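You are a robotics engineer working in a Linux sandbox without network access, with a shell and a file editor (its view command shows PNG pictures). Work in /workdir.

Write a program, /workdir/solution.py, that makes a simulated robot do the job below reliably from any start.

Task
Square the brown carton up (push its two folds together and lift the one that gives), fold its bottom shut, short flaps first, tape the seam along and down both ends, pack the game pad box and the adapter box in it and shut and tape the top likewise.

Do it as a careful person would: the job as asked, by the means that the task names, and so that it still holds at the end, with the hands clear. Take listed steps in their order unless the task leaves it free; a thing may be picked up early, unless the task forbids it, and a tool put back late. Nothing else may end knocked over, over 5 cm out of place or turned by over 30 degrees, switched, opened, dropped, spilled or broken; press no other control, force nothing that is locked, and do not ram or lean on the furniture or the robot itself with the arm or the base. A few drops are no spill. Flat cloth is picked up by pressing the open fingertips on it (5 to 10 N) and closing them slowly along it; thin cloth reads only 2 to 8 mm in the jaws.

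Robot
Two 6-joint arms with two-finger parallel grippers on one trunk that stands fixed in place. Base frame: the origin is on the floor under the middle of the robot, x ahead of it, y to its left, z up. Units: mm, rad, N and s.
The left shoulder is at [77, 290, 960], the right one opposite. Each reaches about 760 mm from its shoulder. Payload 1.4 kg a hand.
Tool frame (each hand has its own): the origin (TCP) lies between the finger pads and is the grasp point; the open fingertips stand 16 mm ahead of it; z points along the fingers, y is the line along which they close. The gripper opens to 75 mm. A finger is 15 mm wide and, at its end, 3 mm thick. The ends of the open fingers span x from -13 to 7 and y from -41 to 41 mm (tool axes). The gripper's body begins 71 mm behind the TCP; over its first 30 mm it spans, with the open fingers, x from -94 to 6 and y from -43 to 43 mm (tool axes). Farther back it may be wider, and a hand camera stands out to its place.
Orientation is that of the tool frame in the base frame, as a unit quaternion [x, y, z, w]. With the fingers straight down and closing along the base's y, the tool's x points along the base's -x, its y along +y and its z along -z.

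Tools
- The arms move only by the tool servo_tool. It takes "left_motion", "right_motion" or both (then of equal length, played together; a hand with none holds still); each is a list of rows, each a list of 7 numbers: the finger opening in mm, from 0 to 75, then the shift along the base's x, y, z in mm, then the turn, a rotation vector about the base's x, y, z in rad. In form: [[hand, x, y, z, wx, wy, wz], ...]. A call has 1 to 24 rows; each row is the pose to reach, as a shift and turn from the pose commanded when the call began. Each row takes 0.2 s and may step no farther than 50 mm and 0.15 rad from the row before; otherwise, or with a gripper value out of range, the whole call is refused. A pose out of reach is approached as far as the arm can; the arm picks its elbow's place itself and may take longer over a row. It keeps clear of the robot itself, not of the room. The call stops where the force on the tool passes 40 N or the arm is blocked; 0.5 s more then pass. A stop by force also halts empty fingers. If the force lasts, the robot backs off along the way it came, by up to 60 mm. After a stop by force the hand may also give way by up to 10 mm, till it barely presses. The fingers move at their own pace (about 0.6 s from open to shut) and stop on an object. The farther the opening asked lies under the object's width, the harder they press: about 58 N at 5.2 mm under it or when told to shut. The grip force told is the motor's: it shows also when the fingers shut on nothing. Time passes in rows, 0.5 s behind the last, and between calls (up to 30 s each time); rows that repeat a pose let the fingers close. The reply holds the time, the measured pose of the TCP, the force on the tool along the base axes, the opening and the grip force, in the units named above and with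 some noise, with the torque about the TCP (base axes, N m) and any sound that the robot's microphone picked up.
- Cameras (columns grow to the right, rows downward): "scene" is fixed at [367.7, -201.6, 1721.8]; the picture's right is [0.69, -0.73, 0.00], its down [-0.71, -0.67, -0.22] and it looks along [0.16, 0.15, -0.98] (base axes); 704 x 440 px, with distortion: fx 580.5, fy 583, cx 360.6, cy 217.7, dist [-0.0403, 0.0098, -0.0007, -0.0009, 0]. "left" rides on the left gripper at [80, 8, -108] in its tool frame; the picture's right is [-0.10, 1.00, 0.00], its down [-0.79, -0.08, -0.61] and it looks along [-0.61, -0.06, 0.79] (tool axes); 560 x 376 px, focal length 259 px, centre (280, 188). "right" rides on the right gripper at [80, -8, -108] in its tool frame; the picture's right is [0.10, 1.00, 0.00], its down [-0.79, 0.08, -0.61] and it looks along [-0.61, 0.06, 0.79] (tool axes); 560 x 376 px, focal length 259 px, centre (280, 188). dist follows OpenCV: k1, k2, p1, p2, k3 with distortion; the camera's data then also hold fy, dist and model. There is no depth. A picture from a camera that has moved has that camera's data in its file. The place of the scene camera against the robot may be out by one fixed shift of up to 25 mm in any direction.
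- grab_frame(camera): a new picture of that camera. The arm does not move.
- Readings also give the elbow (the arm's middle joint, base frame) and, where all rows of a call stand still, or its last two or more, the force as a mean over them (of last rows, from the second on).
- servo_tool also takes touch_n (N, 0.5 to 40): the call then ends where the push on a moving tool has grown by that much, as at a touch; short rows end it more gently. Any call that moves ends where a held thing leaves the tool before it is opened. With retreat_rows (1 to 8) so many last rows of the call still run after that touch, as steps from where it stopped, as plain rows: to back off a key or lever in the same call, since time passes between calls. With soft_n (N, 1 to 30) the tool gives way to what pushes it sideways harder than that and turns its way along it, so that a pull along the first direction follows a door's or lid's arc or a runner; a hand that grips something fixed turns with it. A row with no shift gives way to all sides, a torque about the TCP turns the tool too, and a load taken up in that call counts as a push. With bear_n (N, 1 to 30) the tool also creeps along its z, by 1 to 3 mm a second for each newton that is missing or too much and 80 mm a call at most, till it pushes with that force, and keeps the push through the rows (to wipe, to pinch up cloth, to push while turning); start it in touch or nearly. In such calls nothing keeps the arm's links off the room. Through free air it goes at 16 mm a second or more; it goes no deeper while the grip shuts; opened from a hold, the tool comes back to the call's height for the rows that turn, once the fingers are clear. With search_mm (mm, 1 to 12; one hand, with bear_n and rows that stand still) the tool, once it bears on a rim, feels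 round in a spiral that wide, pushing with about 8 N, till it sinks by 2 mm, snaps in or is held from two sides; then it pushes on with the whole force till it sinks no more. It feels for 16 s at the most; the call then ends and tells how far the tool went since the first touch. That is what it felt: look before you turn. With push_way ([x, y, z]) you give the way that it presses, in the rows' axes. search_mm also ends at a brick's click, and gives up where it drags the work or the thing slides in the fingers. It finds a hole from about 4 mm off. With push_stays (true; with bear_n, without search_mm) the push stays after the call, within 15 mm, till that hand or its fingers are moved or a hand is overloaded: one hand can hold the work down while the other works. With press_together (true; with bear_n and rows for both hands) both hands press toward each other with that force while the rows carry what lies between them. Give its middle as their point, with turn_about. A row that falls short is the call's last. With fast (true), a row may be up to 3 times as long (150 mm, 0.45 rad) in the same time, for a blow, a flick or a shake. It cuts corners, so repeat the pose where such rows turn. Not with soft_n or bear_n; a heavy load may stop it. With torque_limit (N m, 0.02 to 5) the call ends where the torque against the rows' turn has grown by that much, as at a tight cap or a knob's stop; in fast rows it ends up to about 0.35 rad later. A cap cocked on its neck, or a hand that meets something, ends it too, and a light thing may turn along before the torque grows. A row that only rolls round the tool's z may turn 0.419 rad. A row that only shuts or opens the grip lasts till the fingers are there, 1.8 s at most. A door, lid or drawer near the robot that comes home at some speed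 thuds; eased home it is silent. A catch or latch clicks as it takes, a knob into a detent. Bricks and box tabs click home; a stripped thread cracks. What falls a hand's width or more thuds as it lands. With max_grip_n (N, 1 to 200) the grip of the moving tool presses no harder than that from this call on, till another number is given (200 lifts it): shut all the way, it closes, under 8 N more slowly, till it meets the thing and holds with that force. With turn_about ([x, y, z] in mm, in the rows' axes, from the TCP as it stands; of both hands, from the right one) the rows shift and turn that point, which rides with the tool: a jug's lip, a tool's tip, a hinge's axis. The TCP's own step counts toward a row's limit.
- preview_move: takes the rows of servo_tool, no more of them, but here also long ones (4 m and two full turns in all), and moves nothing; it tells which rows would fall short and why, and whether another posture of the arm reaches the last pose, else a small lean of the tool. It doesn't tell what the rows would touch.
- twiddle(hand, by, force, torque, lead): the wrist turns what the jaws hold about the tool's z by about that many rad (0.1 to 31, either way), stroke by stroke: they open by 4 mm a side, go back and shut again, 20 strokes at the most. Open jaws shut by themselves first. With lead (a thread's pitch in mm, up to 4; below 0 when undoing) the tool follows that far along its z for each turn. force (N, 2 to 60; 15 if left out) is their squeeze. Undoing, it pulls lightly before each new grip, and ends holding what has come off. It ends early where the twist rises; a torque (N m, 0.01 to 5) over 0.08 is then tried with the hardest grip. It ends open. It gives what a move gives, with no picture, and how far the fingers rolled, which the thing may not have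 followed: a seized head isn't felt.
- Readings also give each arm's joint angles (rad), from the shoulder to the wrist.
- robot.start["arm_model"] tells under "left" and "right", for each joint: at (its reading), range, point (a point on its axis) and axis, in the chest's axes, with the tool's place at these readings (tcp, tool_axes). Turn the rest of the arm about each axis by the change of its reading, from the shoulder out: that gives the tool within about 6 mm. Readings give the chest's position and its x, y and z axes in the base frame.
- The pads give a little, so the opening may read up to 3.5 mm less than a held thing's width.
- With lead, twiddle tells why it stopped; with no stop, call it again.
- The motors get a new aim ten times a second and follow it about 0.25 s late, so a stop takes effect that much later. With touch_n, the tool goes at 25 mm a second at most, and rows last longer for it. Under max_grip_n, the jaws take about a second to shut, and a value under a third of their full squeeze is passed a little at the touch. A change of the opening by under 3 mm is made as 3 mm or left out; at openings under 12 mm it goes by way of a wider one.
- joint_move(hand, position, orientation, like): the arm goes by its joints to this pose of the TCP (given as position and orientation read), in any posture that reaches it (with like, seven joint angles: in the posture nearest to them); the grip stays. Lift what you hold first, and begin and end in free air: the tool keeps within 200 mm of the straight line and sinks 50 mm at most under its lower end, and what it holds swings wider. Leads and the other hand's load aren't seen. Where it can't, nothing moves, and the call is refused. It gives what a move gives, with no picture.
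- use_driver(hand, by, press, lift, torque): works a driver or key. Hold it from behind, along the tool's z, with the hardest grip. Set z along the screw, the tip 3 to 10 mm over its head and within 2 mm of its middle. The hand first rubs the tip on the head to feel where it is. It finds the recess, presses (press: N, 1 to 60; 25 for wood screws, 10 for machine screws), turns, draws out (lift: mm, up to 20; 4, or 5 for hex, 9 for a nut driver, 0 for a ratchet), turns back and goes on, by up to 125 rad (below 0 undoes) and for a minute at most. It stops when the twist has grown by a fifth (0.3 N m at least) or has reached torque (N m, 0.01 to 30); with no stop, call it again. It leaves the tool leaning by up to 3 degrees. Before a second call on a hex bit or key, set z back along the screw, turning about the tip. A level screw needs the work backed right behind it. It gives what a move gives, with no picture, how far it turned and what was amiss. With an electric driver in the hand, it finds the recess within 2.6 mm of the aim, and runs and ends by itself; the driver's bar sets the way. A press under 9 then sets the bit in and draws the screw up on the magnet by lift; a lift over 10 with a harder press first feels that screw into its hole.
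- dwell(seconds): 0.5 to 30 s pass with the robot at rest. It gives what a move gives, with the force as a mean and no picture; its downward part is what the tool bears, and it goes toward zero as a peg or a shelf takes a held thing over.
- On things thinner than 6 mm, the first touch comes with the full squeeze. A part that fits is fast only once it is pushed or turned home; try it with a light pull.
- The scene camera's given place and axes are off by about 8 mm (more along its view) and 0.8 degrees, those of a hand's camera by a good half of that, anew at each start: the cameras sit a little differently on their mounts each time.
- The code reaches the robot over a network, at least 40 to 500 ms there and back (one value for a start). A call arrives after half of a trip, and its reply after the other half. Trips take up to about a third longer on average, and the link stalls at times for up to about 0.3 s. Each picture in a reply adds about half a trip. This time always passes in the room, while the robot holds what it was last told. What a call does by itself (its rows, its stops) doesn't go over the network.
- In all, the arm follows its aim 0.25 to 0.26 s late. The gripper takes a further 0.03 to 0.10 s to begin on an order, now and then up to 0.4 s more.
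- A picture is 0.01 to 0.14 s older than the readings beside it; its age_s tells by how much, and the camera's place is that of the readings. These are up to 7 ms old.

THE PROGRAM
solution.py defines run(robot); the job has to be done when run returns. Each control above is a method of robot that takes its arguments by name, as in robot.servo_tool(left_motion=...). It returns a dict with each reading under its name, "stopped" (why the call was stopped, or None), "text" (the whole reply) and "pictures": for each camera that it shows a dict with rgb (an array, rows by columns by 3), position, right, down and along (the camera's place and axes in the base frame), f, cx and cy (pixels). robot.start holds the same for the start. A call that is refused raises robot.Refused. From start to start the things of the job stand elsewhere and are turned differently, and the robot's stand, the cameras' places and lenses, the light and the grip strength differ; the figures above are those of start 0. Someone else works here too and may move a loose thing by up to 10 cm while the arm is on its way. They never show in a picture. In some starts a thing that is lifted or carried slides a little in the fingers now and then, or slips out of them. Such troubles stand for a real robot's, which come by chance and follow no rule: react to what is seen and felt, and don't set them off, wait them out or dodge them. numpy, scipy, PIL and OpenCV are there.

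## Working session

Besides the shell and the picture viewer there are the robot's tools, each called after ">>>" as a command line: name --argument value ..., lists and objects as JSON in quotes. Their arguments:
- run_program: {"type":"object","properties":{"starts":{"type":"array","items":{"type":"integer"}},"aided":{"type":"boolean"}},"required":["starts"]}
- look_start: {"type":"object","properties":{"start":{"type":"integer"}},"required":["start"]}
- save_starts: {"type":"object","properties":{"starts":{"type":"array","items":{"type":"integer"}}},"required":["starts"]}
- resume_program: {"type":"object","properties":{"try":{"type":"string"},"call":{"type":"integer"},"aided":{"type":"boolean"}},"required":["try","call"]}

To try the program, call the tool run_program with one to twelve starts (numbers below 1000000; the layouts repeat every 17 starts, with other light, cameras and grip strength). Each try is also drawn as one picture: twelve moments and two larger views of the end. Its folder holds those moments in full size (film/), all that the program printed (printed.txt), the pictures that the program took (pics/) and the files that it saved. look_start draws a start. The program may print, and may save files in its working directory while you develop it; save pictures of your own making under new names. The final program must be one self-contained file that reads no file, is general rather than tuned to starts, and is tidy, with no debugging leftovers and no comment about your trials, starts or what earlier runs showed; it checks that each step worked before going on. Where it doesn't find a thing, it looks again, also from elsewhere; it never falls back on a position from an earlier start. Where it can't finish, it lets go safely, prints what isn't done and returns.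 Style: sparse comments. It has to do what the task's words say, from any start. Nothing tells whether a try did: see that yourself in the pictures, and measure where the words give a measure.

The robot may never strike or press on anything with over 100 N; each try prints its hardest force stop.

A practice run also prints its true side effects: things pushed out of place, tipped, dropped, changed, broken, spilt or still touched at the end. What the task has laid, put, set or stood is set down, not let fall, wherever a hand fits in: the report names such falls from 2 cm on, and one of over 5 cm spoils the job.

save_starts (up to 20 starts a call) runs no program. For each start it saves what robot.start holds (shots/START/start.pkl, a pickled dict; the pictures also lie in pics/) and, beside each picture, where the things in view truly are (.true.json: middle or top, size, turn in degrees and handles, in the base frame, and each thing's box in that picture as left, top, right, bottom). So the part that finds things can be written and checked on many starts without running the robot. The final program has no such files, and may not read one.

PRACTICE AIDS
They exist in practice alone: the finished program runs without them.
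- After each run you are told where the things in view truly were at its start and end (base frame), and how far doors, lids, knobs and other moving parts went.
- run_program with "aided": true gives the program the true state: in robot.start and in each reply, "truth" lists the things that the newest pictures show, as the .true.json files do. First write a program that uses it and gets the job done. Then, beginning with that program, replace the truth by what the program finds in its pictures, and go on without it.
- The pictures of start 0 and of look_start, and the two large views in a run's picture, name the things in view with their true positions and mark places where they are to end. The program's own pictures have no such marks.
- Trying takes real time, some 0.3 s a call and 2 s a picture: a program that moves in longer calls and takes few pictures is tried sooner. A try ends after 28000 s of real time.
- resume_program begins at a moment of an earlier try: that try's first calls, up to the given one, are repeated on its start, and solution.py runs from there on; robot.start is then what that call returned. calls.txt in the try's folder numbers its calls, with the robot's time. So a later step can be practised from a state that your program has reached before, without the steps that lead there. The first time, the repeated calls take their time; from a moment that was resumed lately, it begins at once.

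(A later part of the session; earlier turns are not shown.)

```bash
cd /workdir && cat prog/6_square.py
```

```text
# ---------------------------------------------------------------- squaring up

LEFT_FOLD, RIGHT_FOLD = 111.0, -273.4


def leaning(F, y, z, lean, back=0.0):
    """Shut fingers on the middle line of the lying carton's walls, with the hand leaning to the left and back."""
    return F @ tip_at(vec(0, y, z), spin(Y, -back) @ aim((0, -sin(lean), -cos(lean)), -X))


def dragged(start, goal, share):
    """The flat carton's pose on its way from one place to another, turning about its middle."""
    middle = pose((0, -80, 0))
    return blend(placed(*start) @ middle, placed(*goal) @ middle, share) @ inv(middle)


def flat_place(job):
    """The place where the flat carton leaves the hands room at both folds, or None if it lies well enough."""
    now, blocks = job.carton.place, job.blocks(job.carton)[1:]
    rim = np.array([(x, y, 6) for x in np.linspace(-131, 131, 11) for y in np.linspace(-273, 113, 16)
                    if abs(x) > 130 or abs(y + 80) > 190])
    hands = [(leaning(np.eye(4), LEFT_FOLD + 16, 0, 28), "left"), (leaning(np.eye(4), RIGHT_FOLD - 15, 0, 8), "right")]
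    balls = np.vstack([np.c_[at(T, hand_balls(h, 0)[:, :3]), hand_balls(h, 0)[:, 3]] for T, h in hands])
    least = min(distances(at(job.carton.T, rim), blocks).min() - 1, 6)
    best_x = max(435, job.edge + 115)

    def cost(place):
        T = placed(*place)
        tight = np.maximum(0, [12 - distances(at(T, rim), blocks).min(),
                               4 - (distances(at(T, balls[:, :3]), blocks) - balls[:, 3]).min(),
                               job.edge + 25 - at(T, [(-51, 113, 0), (-51, -273, 0)])[:, 0].min(),
                               place[2] - (place[0] - 420) / 4])
        way = min(distances(at(dragged(now, place, t), rim), blocks).min() for t in (0.1, 0.3, 0.5, 0.75))
        return 8 * tight.sum() + 4 * max(least - way, 0) + np.linalg.norm((place - (best_x, -80, -2)) * (0.8, 0.3, 2))

    best = min((vec(*p) for p in product(best_x + np.arange(-40, 31, 10), range(-150, 11, 10), range(-14, 11, 4))), key=cost)
    log('flat place', now, cost(now), best, cost(best))
    return best if cost(now) > cost(best) + 22 else None


def drag(job, goal):
    """Drags the flat carton under two fingertips."""
    arms, carton, holds = job.arms, job.carton, {}

    def on(h, share, z, x, y, roll, lean):
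        R = leaned(h, tip_at(at(carton.T, (x, y, 0)), pointing(roll, 90)), lean)[:3, :3]
        return tip_at(at(dragged(carton.place, goal, share), (x, y, z)), R)

    def pressing(h, share, z, press, pull=0.0):
        T, ahead = (on(h, t, z, *holds[h]) for t in (share, share + 0.01))
        way = (ahead - T)[:3, 3]
        return loaded(h, T, (pull * way / max(np.linalg.norm(way), 0.2) - press * Z, TIP))

    def above():
        for h, ys in (("left", (65, 30, -5)), ("right", (-225, -190))):
            spots = [(x, y) for x in (0, -35, 35, -85, 85) for y in ys
                     if min(at(T, (x, y, 0))[0] for T in (carton.T, placed(*goal))) > job.edge + 25]
            holds[h] = job.easiest(
                [(*spot, roll, lean) for spot in spots or [(85, ys[0])] for roll in (0, -45, 45, -90, 90) for lean in (0, 7, 14)],
                lambda *hold: {h: [on(h, t, z, *hold) for t in (0, 1) for z in (6, 70)]}, carton, width=0,
                cost=lambda x, y, roll, lean: (abs(x) + abs(y - ys[0]) + abs(roll) / 4 + 2 * lean) / 2000)
        return {h: on(h, 0, 70, *holds[h]) for h in HANDS}

    job.approach(carton, above, {h: 0 for h in HANDS})
    arms.go(step=10, rest=1, **{h: [pressing(h, 0, *p) for p in ((20, 0), (8, 4), (6, 8))] for h in HANDS})
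    arms.go(step=7, turn=0.04, rest=2, **{h: [pressing(h, t, 6, 8, 2) for t in np.linspace(0, 1, 5)] for h in HANDS})
    arms.go(step=10, **{h: [pressing(h, 1, *p) for p in ((6, 4), (20, 0), (70, 0))] for h in HANDS})
    carton.place = goal


def lay_straight(job):
    for _ in range(4):
        job.find(job.carton, *HANDS)
        goal = flat_place(job) if job.carton.shape[0] < 8 else None
        if goal is None:
            return
        drag(job, goal)


def bend_open(job):
    """Pushes the two folds together, lifts the right one, and bends the walls so far that they spring back square."""
    arms, carton = job.arms, job.carton
    first = carton.shape[0] if carton.shape[0] > 6 else 0
    touch = {"left": vec(0, LEFT_FOLD, 0), "right": vec(0, RIGHT_FOLD, 0)}

    def across(angle):
        return unit((0, 220 + 160 * cos(angle), -160 * sin(angle)))

    def slid(angle):
        return np.interp(angle, (max(55, first), max(100, first + 15)), (0, np.clip(-170 - carton.place[1], -150, 0)))

    def left(angle, force=0.0, off=(0, 0, 0)):
        _, y, z = touch["left"] + off + vec(0, slid(angle), np.interp(angle, (30, 50), (1, 14)))
        y += np.interp(angle, (30, 50, 90, 115), (0, -6, 4, 12))
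        T = leaning(carton.T, y, z, np.interp(angle, (50, 115), (28, 55)))
        return loaded("left", T, (carton.T[:3, :3] @ vec(0, -force * across(angle)[1], -force * (angle < 35) / 5), TIP))

    def right(angle, force=0.0, off=(0, 0, 0)):
        r, c, s = np.interp(angle, (30, 90), (163, 152)), cos(angle), sin(angle)
        lift = r * s - 5 * max(c, 0) * (angle > 0) + np.interp(angle, (90, 170), (0, 6))
        _, y, z = touch["right"] + off + vec(0, slid(angle) + 163 - r * c - 3 * s, lift)
        push = force * across(angle) if angle <= 115 else vec(0, 1.5, -force)
        T = leaning(carton.T, y, z, np.interp(angle, (40, 115), (8, 38)), np.interp(angle, (40, 100), (0, 14)))
        return loaded("right", T, (carton.T[:3, :3] @ push, TIP))

    def apart(z, y=16.0):
        return {"left": left(first, 0, (0, y + first / 9, z)), "right": right(first, 0, (0, -y, z))}

    def tips():
        return {h: at(inv(carton.T), arms[h].tip) for h in HANDS}

    job.approach(carton, lambda: apart(90 if first < 45 else 50), {h: 0 for h in HANDS})
    arms.go(**apart(15))
    job.confirm(carton, "scene")
    carton.maybe = [{"shape": vec(angle, 0, 0, 0, 0), "doubt": vec(doubt, 0.1, 0.1, 0.1, 0.1)}
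                    for angle, doubt in ((91, 4), (60, 15), (25, 15), (2, 2))]
    if not first:
        arms.go(step=5, rest=2, **apart(-14))
        touch = {h: touch[h] + np.clip(tip - touch[h], -5, 5) * Z for h, tip in tips().items()}
        arms.go(step=5, rest=1, left=left(0, 0, (0, 16, -4)), right=right(0, 0, (0, -15, 0)))
        arms.go(step=3, rest=2, left=left(0, 0, (0, -6, -4)), right=right(0, 0, (0, 8, 0)))
        touch = {h: touch[h] + np.clip(tip - touch[h], -5, 5) * Y for h, tip in tips().items()}
        log('folds', *touch.values())
    else:
        arms.go(step=5, **apart(0, 6))
    for stage in (((2, 6), (2, 10), (8, 22), (15, 18)), ((22, 12), (30, 7), (45, 5.5), (55, 4)),
                  ((65, 4), (75, 4), (90, 4), (100, 4), (115, 4))):
        stage = [step for step in stage if step[0] > first]
        if stage:
            arms.go(left=[left(*step) for step in stage], right=[right(*step) for step in stage], step=10, rest=2)
            log('  arc', stage[-1], *tips().values())
            between_folds = gap(left(stage[-1][0]), right(stage[-1][0]))[0]
            require(abs(gap(arms.left.now, arms.right.now)[0] - between_folds) < 60, "the fold does not lift")
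    arms.go(right=right(116, 8), step=10, rest=2)
    held = tips()["left"][1] - 12 - LEFT_FOLD
    arms.go(left=[shifted(arms.left.now, carton.T[:3, :3] @ vec(0, 25, 40)), leaning(carton.T, held + 230, 170, 45)])
    arms.go(right=[right(125, 7), right(135, 6), right(150, 5)], step=10)
    log('  over', *tips().values())
    arms.wait(10)
    arms.go(right=[right(*step) for step in ((135, 1), (120, 1), (105, 0), (100, 0))]
            + [right(100, 0, (0, -55, 0)), right(100, 0, (0, -100, 60))], step=10)
    carton.place, carton.shape[0] = np.r_[at(carton.T, (0, held + 22, 0))[:2], carton.place[2]], 90


def square_up(job):
    lay_straight(job)
    if job.carton.shape[0] < 82:
        bend_open(job)
        job.park(*HANDS)
        job.find(job.carton, *HANDS)
    require(abs(job.carton.shape[0] - 90) < 8, "the walls do not stand square")


# ---------------------------------------------------------------- moving the carton by a flap

def pinching(crease, heading, pitch, side, twist, out=56):
    """Fingers on both faces of a flap; they point along the heading and down by the pitch, at its crease."""
    z = vec(cos(heading) * cos(pitch), sin(heading) * cos(pitch), -sin(pitch))
    return pose(crease - out * z, aim(z, side * vec(-sin(heading), cos(heading), 0)) @ spin(Y, twist))


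def work_place(job, x, yaw, inset, ways=None):
    """The place near this x where the standing carton has room to turn, stays `inset` behind the table's edge, and
    lets the hands go these ways."""
    ring = np.array([(140 * cos(a), 140 * sin(a), TABLE_Z + 20) for a in range(0, 360, 12)])
    blocks = job.blocks(job.carton)[1:]

    @cache
    def cost(*p):
        return (math.dist(p, (x, -80)) + 4 * max(job.edge + inset - p[0], 0)
                + 3 * max(15 - distances(ring + (*p, 0), blocks).min(), 0)) / 1000

    places = list(product(range(370, 480, 5), range(-150, -40, 5)))
    if ways is None:
        return vec(*min(places, key=lambda p: cost(*p)), yaw)
    return vec(*job.easiest(places, lambda *p: ways(placed(*p, yaw, TABLE_Z + job.carton.height)), job.carton,
                            cost=cost), yaw)


def stand_up(job):
    """Takes the lying tube by its upper near flap and tips it onto its far end."""
    arms, carton, plan = job.arms, job.carton, []

    def way(x, y, heading, twist):
        top = vec(0, -80 * cos(carton.shape[0]), 1.5 + 80 * sin(carton.shape[0]))
        start = np.r_[at(carton.T, top)[:2], carton.place[2]]

        def tipped(angle, lift, pitch=None):
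            *middle, yaw = start + min(angle / 70, 1) * (vec(x, y, heading) - start)
            C = placed(*middle, yaw, TABLE_Z + 131 * sin(angle) + 83 * cos(angle) + lift) @ pose(R=spin(Y, angle))
            return pinching(at(C, top - 51 * X), yaw, pitch or angle + 3, -1, twist, 54)

        steps = [(0, 0, 10), *((angle, 20) for angle in range(10, 71, 10)), (84, 12), (84, -2)]
        poses = [tipped(*step) for step in steps]
        away = shifted(leaned("right", poses[-1], 22), 62 * Z + spin(Z, heading) @ (8 * X))
        return {"right": [shifted(backed(poses[0], 48), 100 * Z), backed(poses[0], 48), *poses, away]}

    def before():
        plan[:] = job.easiest(product(max(job.edge + 130, 405) + vec(0, 20), (-200, -170, -140), (38, 45, 52), (10, 15, 20, 25)),
                              way, carton, cost=lambda x, y, heading, twist: (heading + abs(twist - 15) - y / 10) / 2000)
        return {"right": way(*plan)["right"][0]}

    job.find(carton, "left")
    if carton.stance == ON_LEGS:
        return
    job.approach(carton, before, {"right": 60}, ("scene", "right"))
    poses = way(*plan)["right"]
    pinch(job, poses[1:3])
    carton.maybe = [{"stance": ON_LEGS, "place": vec(*plan[:3]), "doubt": vec(4, 3, 3, 5, 3)},
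                    {"stance": LYING, "place": carton.place}]
    arms.go(right=[loaded("right", T, (Z, 60 * Z)) for T in poses[3:-2]], step=12, turn=0.07)
    arms.go(right=poses[-2], step=5, rest=2)
    arms.fingers(right=45)
    arms.go(right=poses[-1], step=10)
    carton.stance, carton.place = ON_LEGS, vec(*plan[:3])
    job.find(carton, "left")
    require(carton.stance == ON_LEGS, "the carton does not stand")


def pinch(job, way):
    job.arms.go(right=way, step=10, rest=1)
    log('  pinch', job.arms.miss(right=way[-1]))
    require(job.arms.miss(right=way[-1]) < 16, "the fingers do not get over the flap")
    job.arms.fingers(right=0, options={"max_grip_n": 200})
    require(1.2 < job.right.width < 8, "the flap is not between the fingers")


def over_flap(T):
    """The way up from a pinch on a standing flap."""
    return [T, shifted(leaned("right", T, 6), 28 * Z), shifted(leaned("right", T, 15), 58 * Z)]


def carry(job, goal, within=14):
    """Moves the standing carton to this place by its near long flap, in as many goes as the wrist needs."""
    arms, carton, plan = job.arms, job.carton, []
    lift = 6 if carton.stance == ON_LEGS else 2

    def held(share, side, twist, z=0.0):
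        x, y, yaw = carton.place + share * (goal - carton.place)
        crease = at(placed(x, y, yaw, TABLE_Z + carton.height + 4 + z), (-81.5, 80 * cos(carton.shape[0]), 0))
        return pinching(crease, yaw, 87, side, twist)

    def way(share, side, twist):
        return {"right": [*over_flap(held(0, side, twist))[::-1],
                          *(held(t * share, side, twist, lift) for t in (0, 0.33, 0.67, 1)),
                          *over_flap(held(share, side, twist))]}

    def above():
        plan[:] = job.easiest(product((1, 0.8, 0.6, 0.45, 0.3), (-1, 1), range(-25, 26, 5)), way, carton,
                              cost=lambda share, side, twist: 0.3 * (1 - share) + abs(twist) / 3000)
        return {"right": way(*plan)["right"][0]}

    for _ in range(5):
        job.find(carton, "left")
        if np.linalg.norm((carton.place - goal) * (1, 0.6, 2.5)) < within:
            return
        job.approach(carton, above, {"right": 45})
        poses = way(*plan)["right"]
        log('carry', carton.place, goal, plan)
        pinch(job, poses[1:3])
        arms.go(right=poses[3:-2], step=7, turn=0.06, rest=2)
        arms.fingers(right=36)
        arms.go(right=poses[-2:], step=12)
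        carton.place = carton.place + plan[0] * (goal - carton.place)
    raise Failed("the carton does not get to its place")
```

```bash
cd /workdir && cat prog/1_geometry.py prog/2_arm.py
```

```text
"""Squares up a flat carton, shuts and tapes its bottom, packs two boxes in it, and shuts and tapes its top."""
import math
import re
from contextlib import suppress
from copy import copy
from functools import cache, partial
from itertools import product

import cv2
import numpy as np
from scipy.spatial.transform import Rotation

HANDS = ("left", "right")
SIDE = {"left": 1.0, "right": -1.0}
OTHER = {"left": "right", "right": "left"}
SHOULDER = {h: np.array([60, 300 * SIDE[h], 960]) for h in HANDS}
X, Y, Z = np.eye(3)
TABLE_Z = 740.0
rad = math.radians


class Failed(Exception):
    pass


def require(condition, trouble):
    if not condition:
        raise Failed(trouble)


# ---------------------------------------------------------------- geometry

def vec(*a):
    return np.array(a, float)


def unit(v):
    v = np.asarray(v, float)
    return v / np.linalg.norm(v)


def sin(degrees):
    return math.sin(rad(degrees))


def cos(degrees):
    return math.cos(rad(degrees))


def rot(v):
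    return cv2.Rodrigues(np.asarray(v, float))[0]


def spin(axis, degrees):
    return rot(axis * rad(degrees))


def rotvec(R):
    return Rotation.from_matrix(R).as_rotvec()


def pose(p=(0, 0, 0), R=np.eye(3)):
    T = np.eye(4)
    T[:3, :3], T[:3, 3] = R, p
    return T


def placed(x, y, yaw, z=TABLE_Z):
    return pose((x, y, z), spin(Z, yaw))


def inv(T):
    return pose(-T[:3, :3].T @ T[:3, 3], T[:3, :3].T)


def at(T, p):
    return np.asarray(p, float) @ T[:3, :3].T + T[:3, 3]


def shifted(T, d):
    return pose(T[:3, 3] + d, T[:3, :3])


def nudged(T, d):
    """T moved by three shifts and three turns in its own axes."""
    return T @ pose(d[:3], rot(d[3:]))


def aim(z, x):
    """Tool axes with the fingers along z and the camera's side toward x."""
    z = unit(z)
    x = unit(np.asarray(x, float) - z * np.dot(x, z))
    return np.c_[x, np.cross(z, x), z]


def pointing(heading, pitch):
    """Tool axes with the fingers pitched down along a heading and the camera under them."""
    d = vec(cos(heading), sin(heading), 0)
    return aim(d * cos(pitch) - Z * sin(pitch), -d * sin(pitch) - Z * cos(pitch))


def blend(A, B, t):
    w = rotvec(B[:3, :3] @ A[:3, :3].T)
    return pose(A[:3, 3] + t * (B[:3, 3] - A[:3, 3]), rot(w * t) @ A[:3, :3])


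def gap(A, B):
    turn = np.clip((np.sum(A[:3, :3] * B[:3, :3]) - 1) / 2, -1, 1)
    return np.linalg.norm(A[:3, 3] - B[:3, 3]), math.acos(turn)


def wrap(degrees, period=360):
    return (degrees + period / 2) % period - period / 2


CORNERS = np.array([(i, j, k) for i in (0, 1) for j in (0, 1) for k in (0, 1)], float)
EDGES = np.array([(a, b) for a in range(8) for b in range(a) if a ^ b in (1, 2, 4)])


def block(origin, *sides):
    return origin + CORNERS @ np.array(sides, float)


def span(low, high):
    return vec(*low) + CORNERS * (vec(*high) - vec(*low))


def distances(points, blocks):
    """The signed distance from each point to the nearest block."""
    sides = blocks[:, [4, 2, 1]] - blocks[:, :1]
    size = np.linalg.norm(sides, axis=2)
    axes = (sides / size[..., None]).reshape(-1, 3)
    middle = (axes * np.repeat(blocks.mean(1), 3, 0)).sum(1)
    d = abs(points @ axes.T - middle).reshape(*points.shape[:-1], -1, 3) - size / 2
    return (np.linalg.norm(np.maximum(d, 0), axis=-1) + np.minimum(d.max(-1), 0)).min(-1)


# ---------------------------------------------------------------- arm model

UPPER, FORE, FORE_BEND, WRIST, TOOL = 264.0, 252.3, 0.2401, 74.0, vec(43.8, 0, 166.4)
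LOW = vec(-2.583, -1.536, 0.47, -1.536, 0.035, -2.059)
HIGH = vec(3.019, 2.059, 3.054, 1.536, 3.107, 2.059)
GAIN = vec(80, 80, 80, 10, 10, 10)
FLEX = vec(0.002, 0.002, 0.002, 0.006, 0.01, 0.01)
GIVE = 1 / GAIN + FLEX
TIP = vec(-3, 0, 16)


def joints_for(hand, T):
    """The joint angles for a tool pose; beyond the arm's length the third goes on falling below its limit."""
    s, R = SIDE[hand], T[:3, :3]
    w = T[:3, 3] - R @ TOOL - SHOULDER[hand]
    yaw = math.atan2(w[1], w[0])
    out, side = vec(math.cos(yaw), math.sin(yaw), 0), vec(-math.sin(yaw), math.cos(yaw), 0)
    pitch = math.atan2(R[:, 2] @ out, R[2, 2]) % (2 * math.pi)
    swing = math.asin(min(max(R[:, 2] @ side, -1), 1))
    r, h = w @ out - 20 - WRIST * math.sin(pitch), w[2] - WRIST * math.cos(pitch)
    c = (r * r + h * h - UPPER ** 2 - FORE ** 2) / (2 * UPPER * FORE)
    bend = math.acos(max(c, -1)) if c < 0.99 else 0.1415 - 3 * (c - 0.99)
    q2 = math.atan2(r, h) - math.atan2(FORE * math.sin(bend), UPPER + FORE * math.cos(bend))
    q3 = bend + FORE_BEND
    x0 = out * math.cos(pitch) - Z * math.sin(pitch)
    roll = math.atan2(-x0 @ R[:, 1], x0 @ R[:, 0])
    return vec(-s * yaw, q2, q3, pitch - q2 - q3, math.pi / 2 + s * swing, -s * roll)


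def links_for(hand, q):
    """Shoulder, elbow, wrist and wrist centre, and the tool's pose, for one set of joint angles or many."""
    s = SIDE[hand]
    q = np.moveaxis(np.asarray(q, float), -1, 0)[..., None]
    out, side = X * np.cos(q[0]) - s * Y * np.sin(q[0]), s * X * np.sin(q[0]) + Y * np.cos(q[0])
    pitch, swing, roll = q[1] + q[2] + q[3], s * (q[4] - math.pi / 2), -s * q[5]
    points = [SHOULDER[hand] + 20 * out]
    for length, a in ((UPPER, q[1]), (FORE, q[1] + q[2] - FORE_BEND), (WRIST, pitch)):
        points.append(points[-1] + length * (out * np.sin(a) + Z * np.cos(a)))
    ahead, x = out * np.sin(pitch) + Z * np.cos(pitch), out * np.cos(pitch) - Z * np.sin(pitch)
    y, z = side * np.cos(swing) - ahead * np.sin(swing), ahead * np.cos(swing) + side * np.sin(swing)
    T = np.zeros(out.shape[:-1] + (4, 4))
    T[..., :3, :3] = np.stack([x * np.cos(roll) + y * np.sin(roll), y * np.cos(roll) - x * np.sin(roll), z], -1)
    T[..., :3, 3], T[..., 3, 3] = points[-1] + T[..., :3, :3] @ TOOL, 1
    return np.stack(points, -2), T


def jacobian(hand, q, point=(0, 0, 0)):
    """How a point of the tool shifts (m) and how the tool turns with each joint."""
    T = links_for(hand, q + 1e-5 * np.eye(7, 6))[1]
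    p = T[:, :3, :3] @ vec(*point) + T[:, :3, 3]
    turn = T[:6, :3, :3] @ T[6, :3, :3].T
    return np.c_[(p[:6] - p[6]) / 1000, turn[:, [2, 0, 1], [1, 2, 0]]].T / 1e-5


def sag(hand, q):
    """How far the arm's own weight bends it beyond its readings."""
    P, T = links_for(hand, q)
    out = vec(math.cos(q[0]), -SIDE[hand] * math.sin(q[0]), 0)
    reach = np.vstack([(P[:3] + P[1:]) / 2, at(T, (-35, 0, -105))]) @ out
    torque = [vec(12.2, 8.4, 4.5, 9.5)[j:] @ (reach[j:] - P[j] @ out) / 1000 for j in range(3)]
    wrist = -9.5 * jacobian(hand, q, (-35, 0, -105))[2, 4]
    return vec(0, *torque, wrist, 0) * vec(0, 0.0021, 0.0006, 0.006, 0.011, 0)


def loaded(hand, T, *loads, torque=(0, 0, 0)):
    """The command under which the soft arm rests at T while it exerts these forces at these points of the tool."""
    q = joints_for(hand, T)
    wrench = np.r_[0, 0, 0, torque] + sum(np.r_[f, np.cross(T[:3, :3] @ p / 1000, f)] for f, p in loads)
    return links_for(hand, q + GIVE * (wrench @ jacobian(hand, q)))[1]


def tip_at(p, R):
    return pose(p - R @ TIP, R)


def backed(T, distance):
    return T @ pose((0, 0, -distance))


def leaned(hand, T, degrees):
    """T turned about the fingertips so that the wrist comes nearer to the shoulder."""
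    tip = at(T, TIP)
    return tip_at(tip, spin(unit(np.cross(tip - SHOULDER[hand], Z)), degrees) @ T[:3, :3])


def hand_balls(hand, width):
    """Balls (x, y, z, radius) that wrap the hand, in the tool's axes."""
    balls = [(-3 - 26 * t, s * (width / 2 + 2 + 8 * t), 11 - 72 * t, 6 + 15 * t) for t in (0, 0.2, 0.45, 0.7, 1)
             for s in (-1, 1)]
    balls += [(x, y, -88, 19) for x in (-77, -44, -11) for y in (-27, 0, 27)]
    balls += [(-44, 0, -125, 38), (-44, 0, -166, 42), (18, 0, -128, 12), (50, 4 * SIDE[hand], -124, 12)]
    return np.array(balls + [(87, 8 * SIDE[hand], -117, 21)])


ALONG_ARM = np.array([np.interp(np.r_[0.3:2.81:0.125], range(4), row) for row in np.eye(4)]).T


def arm_balls(hand, q, on_tool):
    """The middles and radii of balls that wrap the whole arm."""
    P, T = links_for(hand, q)
    tool = on_tool[:, :3] @ np.swapaxes(T[..., :3, :3], -1, -2) + T[..., None, :3, 3]
    return np.concatenate([ALONG_ARM @ P, tool], -2), np.r_[np.full(len(ALONG_ARM), 42.0), on_tool[:, 3]]


class Arm:
    """One arm. `now` and `aim` are true poses; `errors` hold what its readings and its camera's place are off by."""
    USUAL = np.r_[np.radians([0, -1.7, 0.5, 0, 0, 0]), 0, 0, -4, np.zeros(6)]
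    SPREAD = np.r_[np.radians([0.8, 0.7, 0.8, 3, 2, 3]), 12, 10, 6, 4, 4, 8, np.radians([0.5, 0.5, 0.5])]

    def __init__(self, hand):
        self.hand, self.errors, self.grip, self.astray = hand, self.USUAL.copy(), 75.0, 0.0
        self.read = self.sent = self.width = None
        self.carry()

    def carry(self, thing=None):
        """Takes note of a load: its weight, its middle and balls that wrap it, in the tool's axes."""
        self.held, self.weight, self.middle, self.load = thing, 0.0, np.zeros(3), np.zeros((0, 4))
        if thing:
            T, balls = inv(thing.grip), thing.balls()
            self.weight, self.middle = thing.WEIGHT, at(T, thing.MIDDLE)
            self.load = np.c_[at(T, balls[:, :3]), balls[:, 3]]

    def bearing(self, q):
        """The joint torques that hold the load up."""
        return self.weight * jacobian(self.hand, q, self.middle)[2] if self.weight else 0.0

    def posture(self, bent=True):
        q = joints_for(self.hand, self.read)
        return q + sag(self.hand, q) - bent * FLEX * self.torque()

    def torque(self):
        return (joints_for(self.hand, self.sent) - joints_for(self.hand, self.read)) * GAIN

    def true(self, q, errors=None):
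        errors = self.errors if errors is None else errors
        return shifted(links_for(self.hand, q + errors[:6])[1], errors[6:9])

    @property
    def now(self):
        return self.true(self.posture())

    @property
    def aim(self):
        q = joints_for(self.hand, self.sent)
        return self.true(q + sag(self.hand, q) - GIVE * self.bearing(q - GIVE * self.bearing(q)))

    @property
    def tip(self):
        return at(self.now, TIP)

    def motor_angles(self, T):
        q = joints_for(self.hand, shifted(T, -self.errors[6:9])) - self.errors[:6]
        return q - sag(self.hand, q) + GIVE * self.bearing(q)

    def margin(self, *poses):
        """The least room (rad) that any joint has left at these poses."""
        q = np.array([self.motor_angles(T) for T in poses])
        return min((q - LOW).min(), (HIGH - q).min())

    def command(self, T):
        return links_for(self.hand, np.clip(self.motor_angles(T), LOW + 0.01, HIGH - 0.01))[1]

    def row(self, T):
        return np.r_[self.grip, (T - self.sent)[:3, 3], rotvec(T[:3, :3] @ self.sent[:3, :3].T)].tolist()

    def exerted(self, point=TIP):
        """The force that the hand exerts at this point of the tool, judged by how far the joints lag."""
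        q, trust = joints_for(self.hand, self.now), vec(1, 1, 1, 4, 4, 4)
        lever = jacobian(self.hand, q, point)[:3].T
        return np.linalg.lstsq(lever * trust[:, None], (self.torque() - self.bearing(q)) * trust, rcond=None)[0]

    def balls(self, q, width=None):
        width = max(self.grip, self.width) if width is None else width
        return arm_balls(self.hand, q, np.vstack([hand_balls(self.hand, width), self.load]))


# ---------------------------------------------------------------- motion

BODY = np.array([span((-400, -450, 797), (162, 450, 860)), span((-400, -100, 0), (-10, 100, 1700)),
                 span((10, -350, 800), (110, -250, 990)), span((10, 250, 800), (110, 350, 990))])


class Arms:
    def __init__(self, robot):
        self.robot, self.heard, self.chance = robot, [], np.random.default_rng(0)
        self.left, self.right = Arm("left"), Arm("right")
        self.take(robot.start)
        self.let_be()

    def __getitem__(self, hand):
        return getattr(self, hand)

    def let_be(self):
        for h in HANDS:
            self[h].sent = self[h].read

    def take(self, reply):
        for line in reply.get("text", "").split("\n"):
            if line.startswith("heard:"):
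                self.heard += line[6:].replace(",", " ").split()
        for h in HANDS:
            if h + "_position" in reply:
                self[h].read = pose(reply[h + "_position"], Rotation.from_quat(reply[h + "_orientation"]).as_matrix())
                self[h].width = reply[h + "_grip_width"]
        return reply

    def wait(self, seconds):
        self.take(self.robot.dwell(seconds=seconds))

    def play(self, tracks, grip=None, **options):
        """Runs through lists of poses, one a row."""
        for h, track in tracks.items():
            require(self[h].margin(*track) > -0.12, f"the {h} hand does not reach that far")
        for h, width in (grip or {}).items():
            self[h].grip = width
        n = max(map(len, tracks.values()))
        tracks = {h: [self[h].command(T) for T in t + t[-1:] * (n - len(t))] for h, t in tracks.items()}
        tracks = split_long_rows({h: [self[h].sent] + t for h, t in tracks.items()})
        while any(tracks.values()):
            rows = {h + "_motion": [self[h].row(T) for T in track[:24]] for h, track in tracks.items()}
            reply = self.take(self.robot.servo_tool(**rows, **options))
            if reply["stopped"]:
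                self.let_be()
                raise Failed(f"the move was stopped ({reply['stopped']})")
            short = re.findall(r"(left|right) hand out of reach.*?row (\d+)(?:.*?short by ([\d.]+) mm)?", reply["text"])
            done = min([24] + [int(row) for _, row, _ in short])
            for h, track in tracks.items():
                self[h].sent, tracks[h] = track[:done][-1], track[done:]
            for h, _, distance in short:
                self[h].astray += max(float(distance or 99), 3)
                require(self[h].astray < 15, f"the {h} hand has fallen short of its goal")

    def go(self, step=15.0, turn=0.08, rest=0, grip=None, options=None, **ways):
        """Moves each hand straight through its poses; the hands keep in step."""
        ways = {h: [self[h].aim] + (w if isinstance(w, list) else [w]) for h, w in ways.items()}
        legs = max(map(len, ways.values()))
        ways = {h: w + w[-1:] * (legs - len(w)) for h, w in ways.items()}
        tracks = {h: [] for h in ways}
        for k in range(1, legs):
            n = max(1, math.ceil(max(max(d / step, a / turn) for d, a in (gap(*w[k - 1:k + 1]) for w in ways.values()))))
            for h, w in ways.items():
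                tracks[h] += [blend(w[k - 1], w[k], (i + 1) / n) for i in range(n)]
        self.play({h: t + t[-1:] * rest for h, t in tracks.items()}, grip, **(options or {}))

    def fingers(self, rest=3, options=None, **widths):
        self.play({h: [self[h].aim] * rest for h in widths}, widths, **(options or {}))

    def miss(self, **goals):
        return max(np.linalg.norm(self[h].tip - at(T, TIP)) for h, T in goals.items())

    def settle(self, **goals):
        """Takes up what the joints' friction leaves between the hands and their goals."""
        for _ in range(3):
            if self.miss(**goals) < 2:
                break
            rest = {h: joints_for(h, T) - joints_for(h, self[h].now) for h, T in goals.items()}
            self.play({h: [links_for(h, joints_for(h, self[h].aim) + np.clip(0.9 * d, -0.04, 0.04))[1]] * 2
                       for h, d in rest.items()})

    def recentre(self, hand):
        """Finds out in free air what pose the robot holds as commanded; after a stop it may not be the one read."""
        arm, q, lags = self[hand], joints_for(hand, self[hand].aim), []
        for way in (0.04, -0.04):
            self.play({hand: [links_for(hand, q + way)[1]] * 2 + [links_for(hand, q)[1]] * 2})
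            lags.append((arm.torque() - arm.bearing(q)) / GAIN)
        arm.sent, arm.astray = links_for(hand, joints_for(hand, arm.sent) - np.mean(lags, 0))[1], 0.0
        log('   recentre', hand, (arm.aim - links_for(hand, q)[1])[:3, 3], (arm.now - arm.aim)[:3, 3])

    def room(self, hand, q, blocks, width=None):
        """For each posture, how far the arm stays from these blocks and how near it may come to the other arm."""
        middles, radii = self[hand].balls(q, width)
        other = self[OTHER[hand]]
        far, sizes = other.balls(joints_for(other.hand, other.now))
        apart = np.linalg.norm(middles[..., None, :] - far, axis=-1) - sizes - radii[:, None]
        body = distances(middles[..., 12:, :], BODY) - radii[12:]
        own = np.linalg.norm(middles[..., 21:, None, :] - middles[..., None, :5, :], axis=-1).min(-1) - radii[21:] - 32
        return np.stack([(distances(middles, blocks) - radii).min(-1), apart.min((-1, -2)) - 30,
                         np.minimum(body.min(-1), own.min(-1)) - 12], -1)

    def ease(self, hand, poses, blocks, width):
        """What the joints have left (rad) at these poses, or less where the arm comes near the blocks or the body."""
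        q, motors = (np.array([angles(T) for T in poses]) for angles in (partial(joints_for, hand), self[hand].motor_angles))
        room = min(self.room(hand, q, blocks, width)[:, 0].min(), self.room(hand, motors, BODY, width)[:, 2].min())
        return min((motors - LOW).min(), (HIGH - motors).min(), room / 150)

    def route(self, hand, goal, blocks, width):
        """A way through joint space that keeps clear of the blocks and of the robot, or None."""
        a, b = joints_for(hand, self[hand].aim), joints_for(hand, goal)
        ends = self.room(hand, np.array([a, b]), blocks, width)
        low, high = np.minimum(np.minimum(a, b), LOW + 0.12), np.maximum(np.maximum(a, b), HIGH - 0.12)
        best, shortest = None, np.inf
        for attempt in range(900):
            if best is not None and (attempt == 1 or attempt > 250):
                break
            share = np.sort(self.chance.uniform(0, 1, (min(attempt, 1 + attempt % 3), 1)), 0)
            noise = self.chance.normal(0, 1, (len(share), 6)) * vec(1, 1, 1, 1.5, 1.5, 1) * self.chance.uniform(0.03, 0.5)
            stops = np.vstack([a, np.clip(a + share * (b - a) + noise - vec(0, 1, 0, 0, 0, 0) * abs(noise[:, 1:2]),
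                                          low, high), b])
            length = np.r_[0, np.cumsum(np.linalg.norm(np.diff(stops, axis=0) * (500, 500, 400, 280, 200, 110), axis=1))]
            if length[-1] >= shortest:
                continue
            along = np.linspace(0, length[-1], int(length[-1] / 18) + 3)
            q = np.array([np.interp(along, length, column) for column in stops.T]).T
            gain = 0.15 if attempt < 300 else 0.04
            need = np.minimum(np.minimum(ends[0] + gain * along[:, None], ends[1] + gain * along[::-1, None]) - 1, 25)
            if (all((self.room(hand, q[k::4], blocks, width) >= need[k::4]).all() for k in (1, 0, 2, 3)[:len(q)])
                    and self[hand].margin(*links_for(hand, q)[1]) > -0.1):
                best, shortest = q, length[-1]
        return best

    def travel(self, blocks, grip=None, speed=1.0, **goals):
        """Brings the hands to their goals through free air, one after the other."""
        waiting, grip = list(goals), grip or {}
        for _ in range(4 * len(goals)):
            h = waiting.pop(0)
            width = max(self[h].width, grip.get(h, 0))
            way = self.route(h, goals[h], blocks, width)
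            try:
                if way is None:
                    waiting.append(h)
                else:
                    self.play({h: evenly(links_for(h, way)[1], 42 * speed, 0.13 * speed)}, {h: grip.get(h, self[h].grip)})
            except self.robot.Refused:
                waiting.append(h)
            if not waiting:
                return
        raise Failed(f"no free way for the {waiting[0]} hand")


def evenly(poses, step, turn):
    """Rows of even length along a list of poses."""
    along = np.cumsum([0] + [max(d / step, a / turn, 1e-6) for d, a in map(gap, poses, poses[1:])])
    places = np.interp(np.linspace(0, along[-1], math.ceil(along[-1]) + 1)[1:], along, range(len(poses)))
    return [blend(poses[int(t)], poses[min(int(t) + 1, len(poses) - 1)], t % 1) for t in places]


def split_long_rows(tracks):
    """The rows after the first of each track, with rows put in where a step is longer than the robot takes."""
    rows = {h: [] for h in tracks}
    for k in range(1, max(map(len, tracks.values()))):
        n = max(1, math.ceil(max(max(d / 48, a / 0.145) for d, a in (gap(*t[k - 1:k + 1]) for t in tracks.values()))))
        for h, t in tracks.items():
            rows[h] += [blend(t[k - 1], t[k], (i + 1) / n) for i in range(n)]
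    return rows
```

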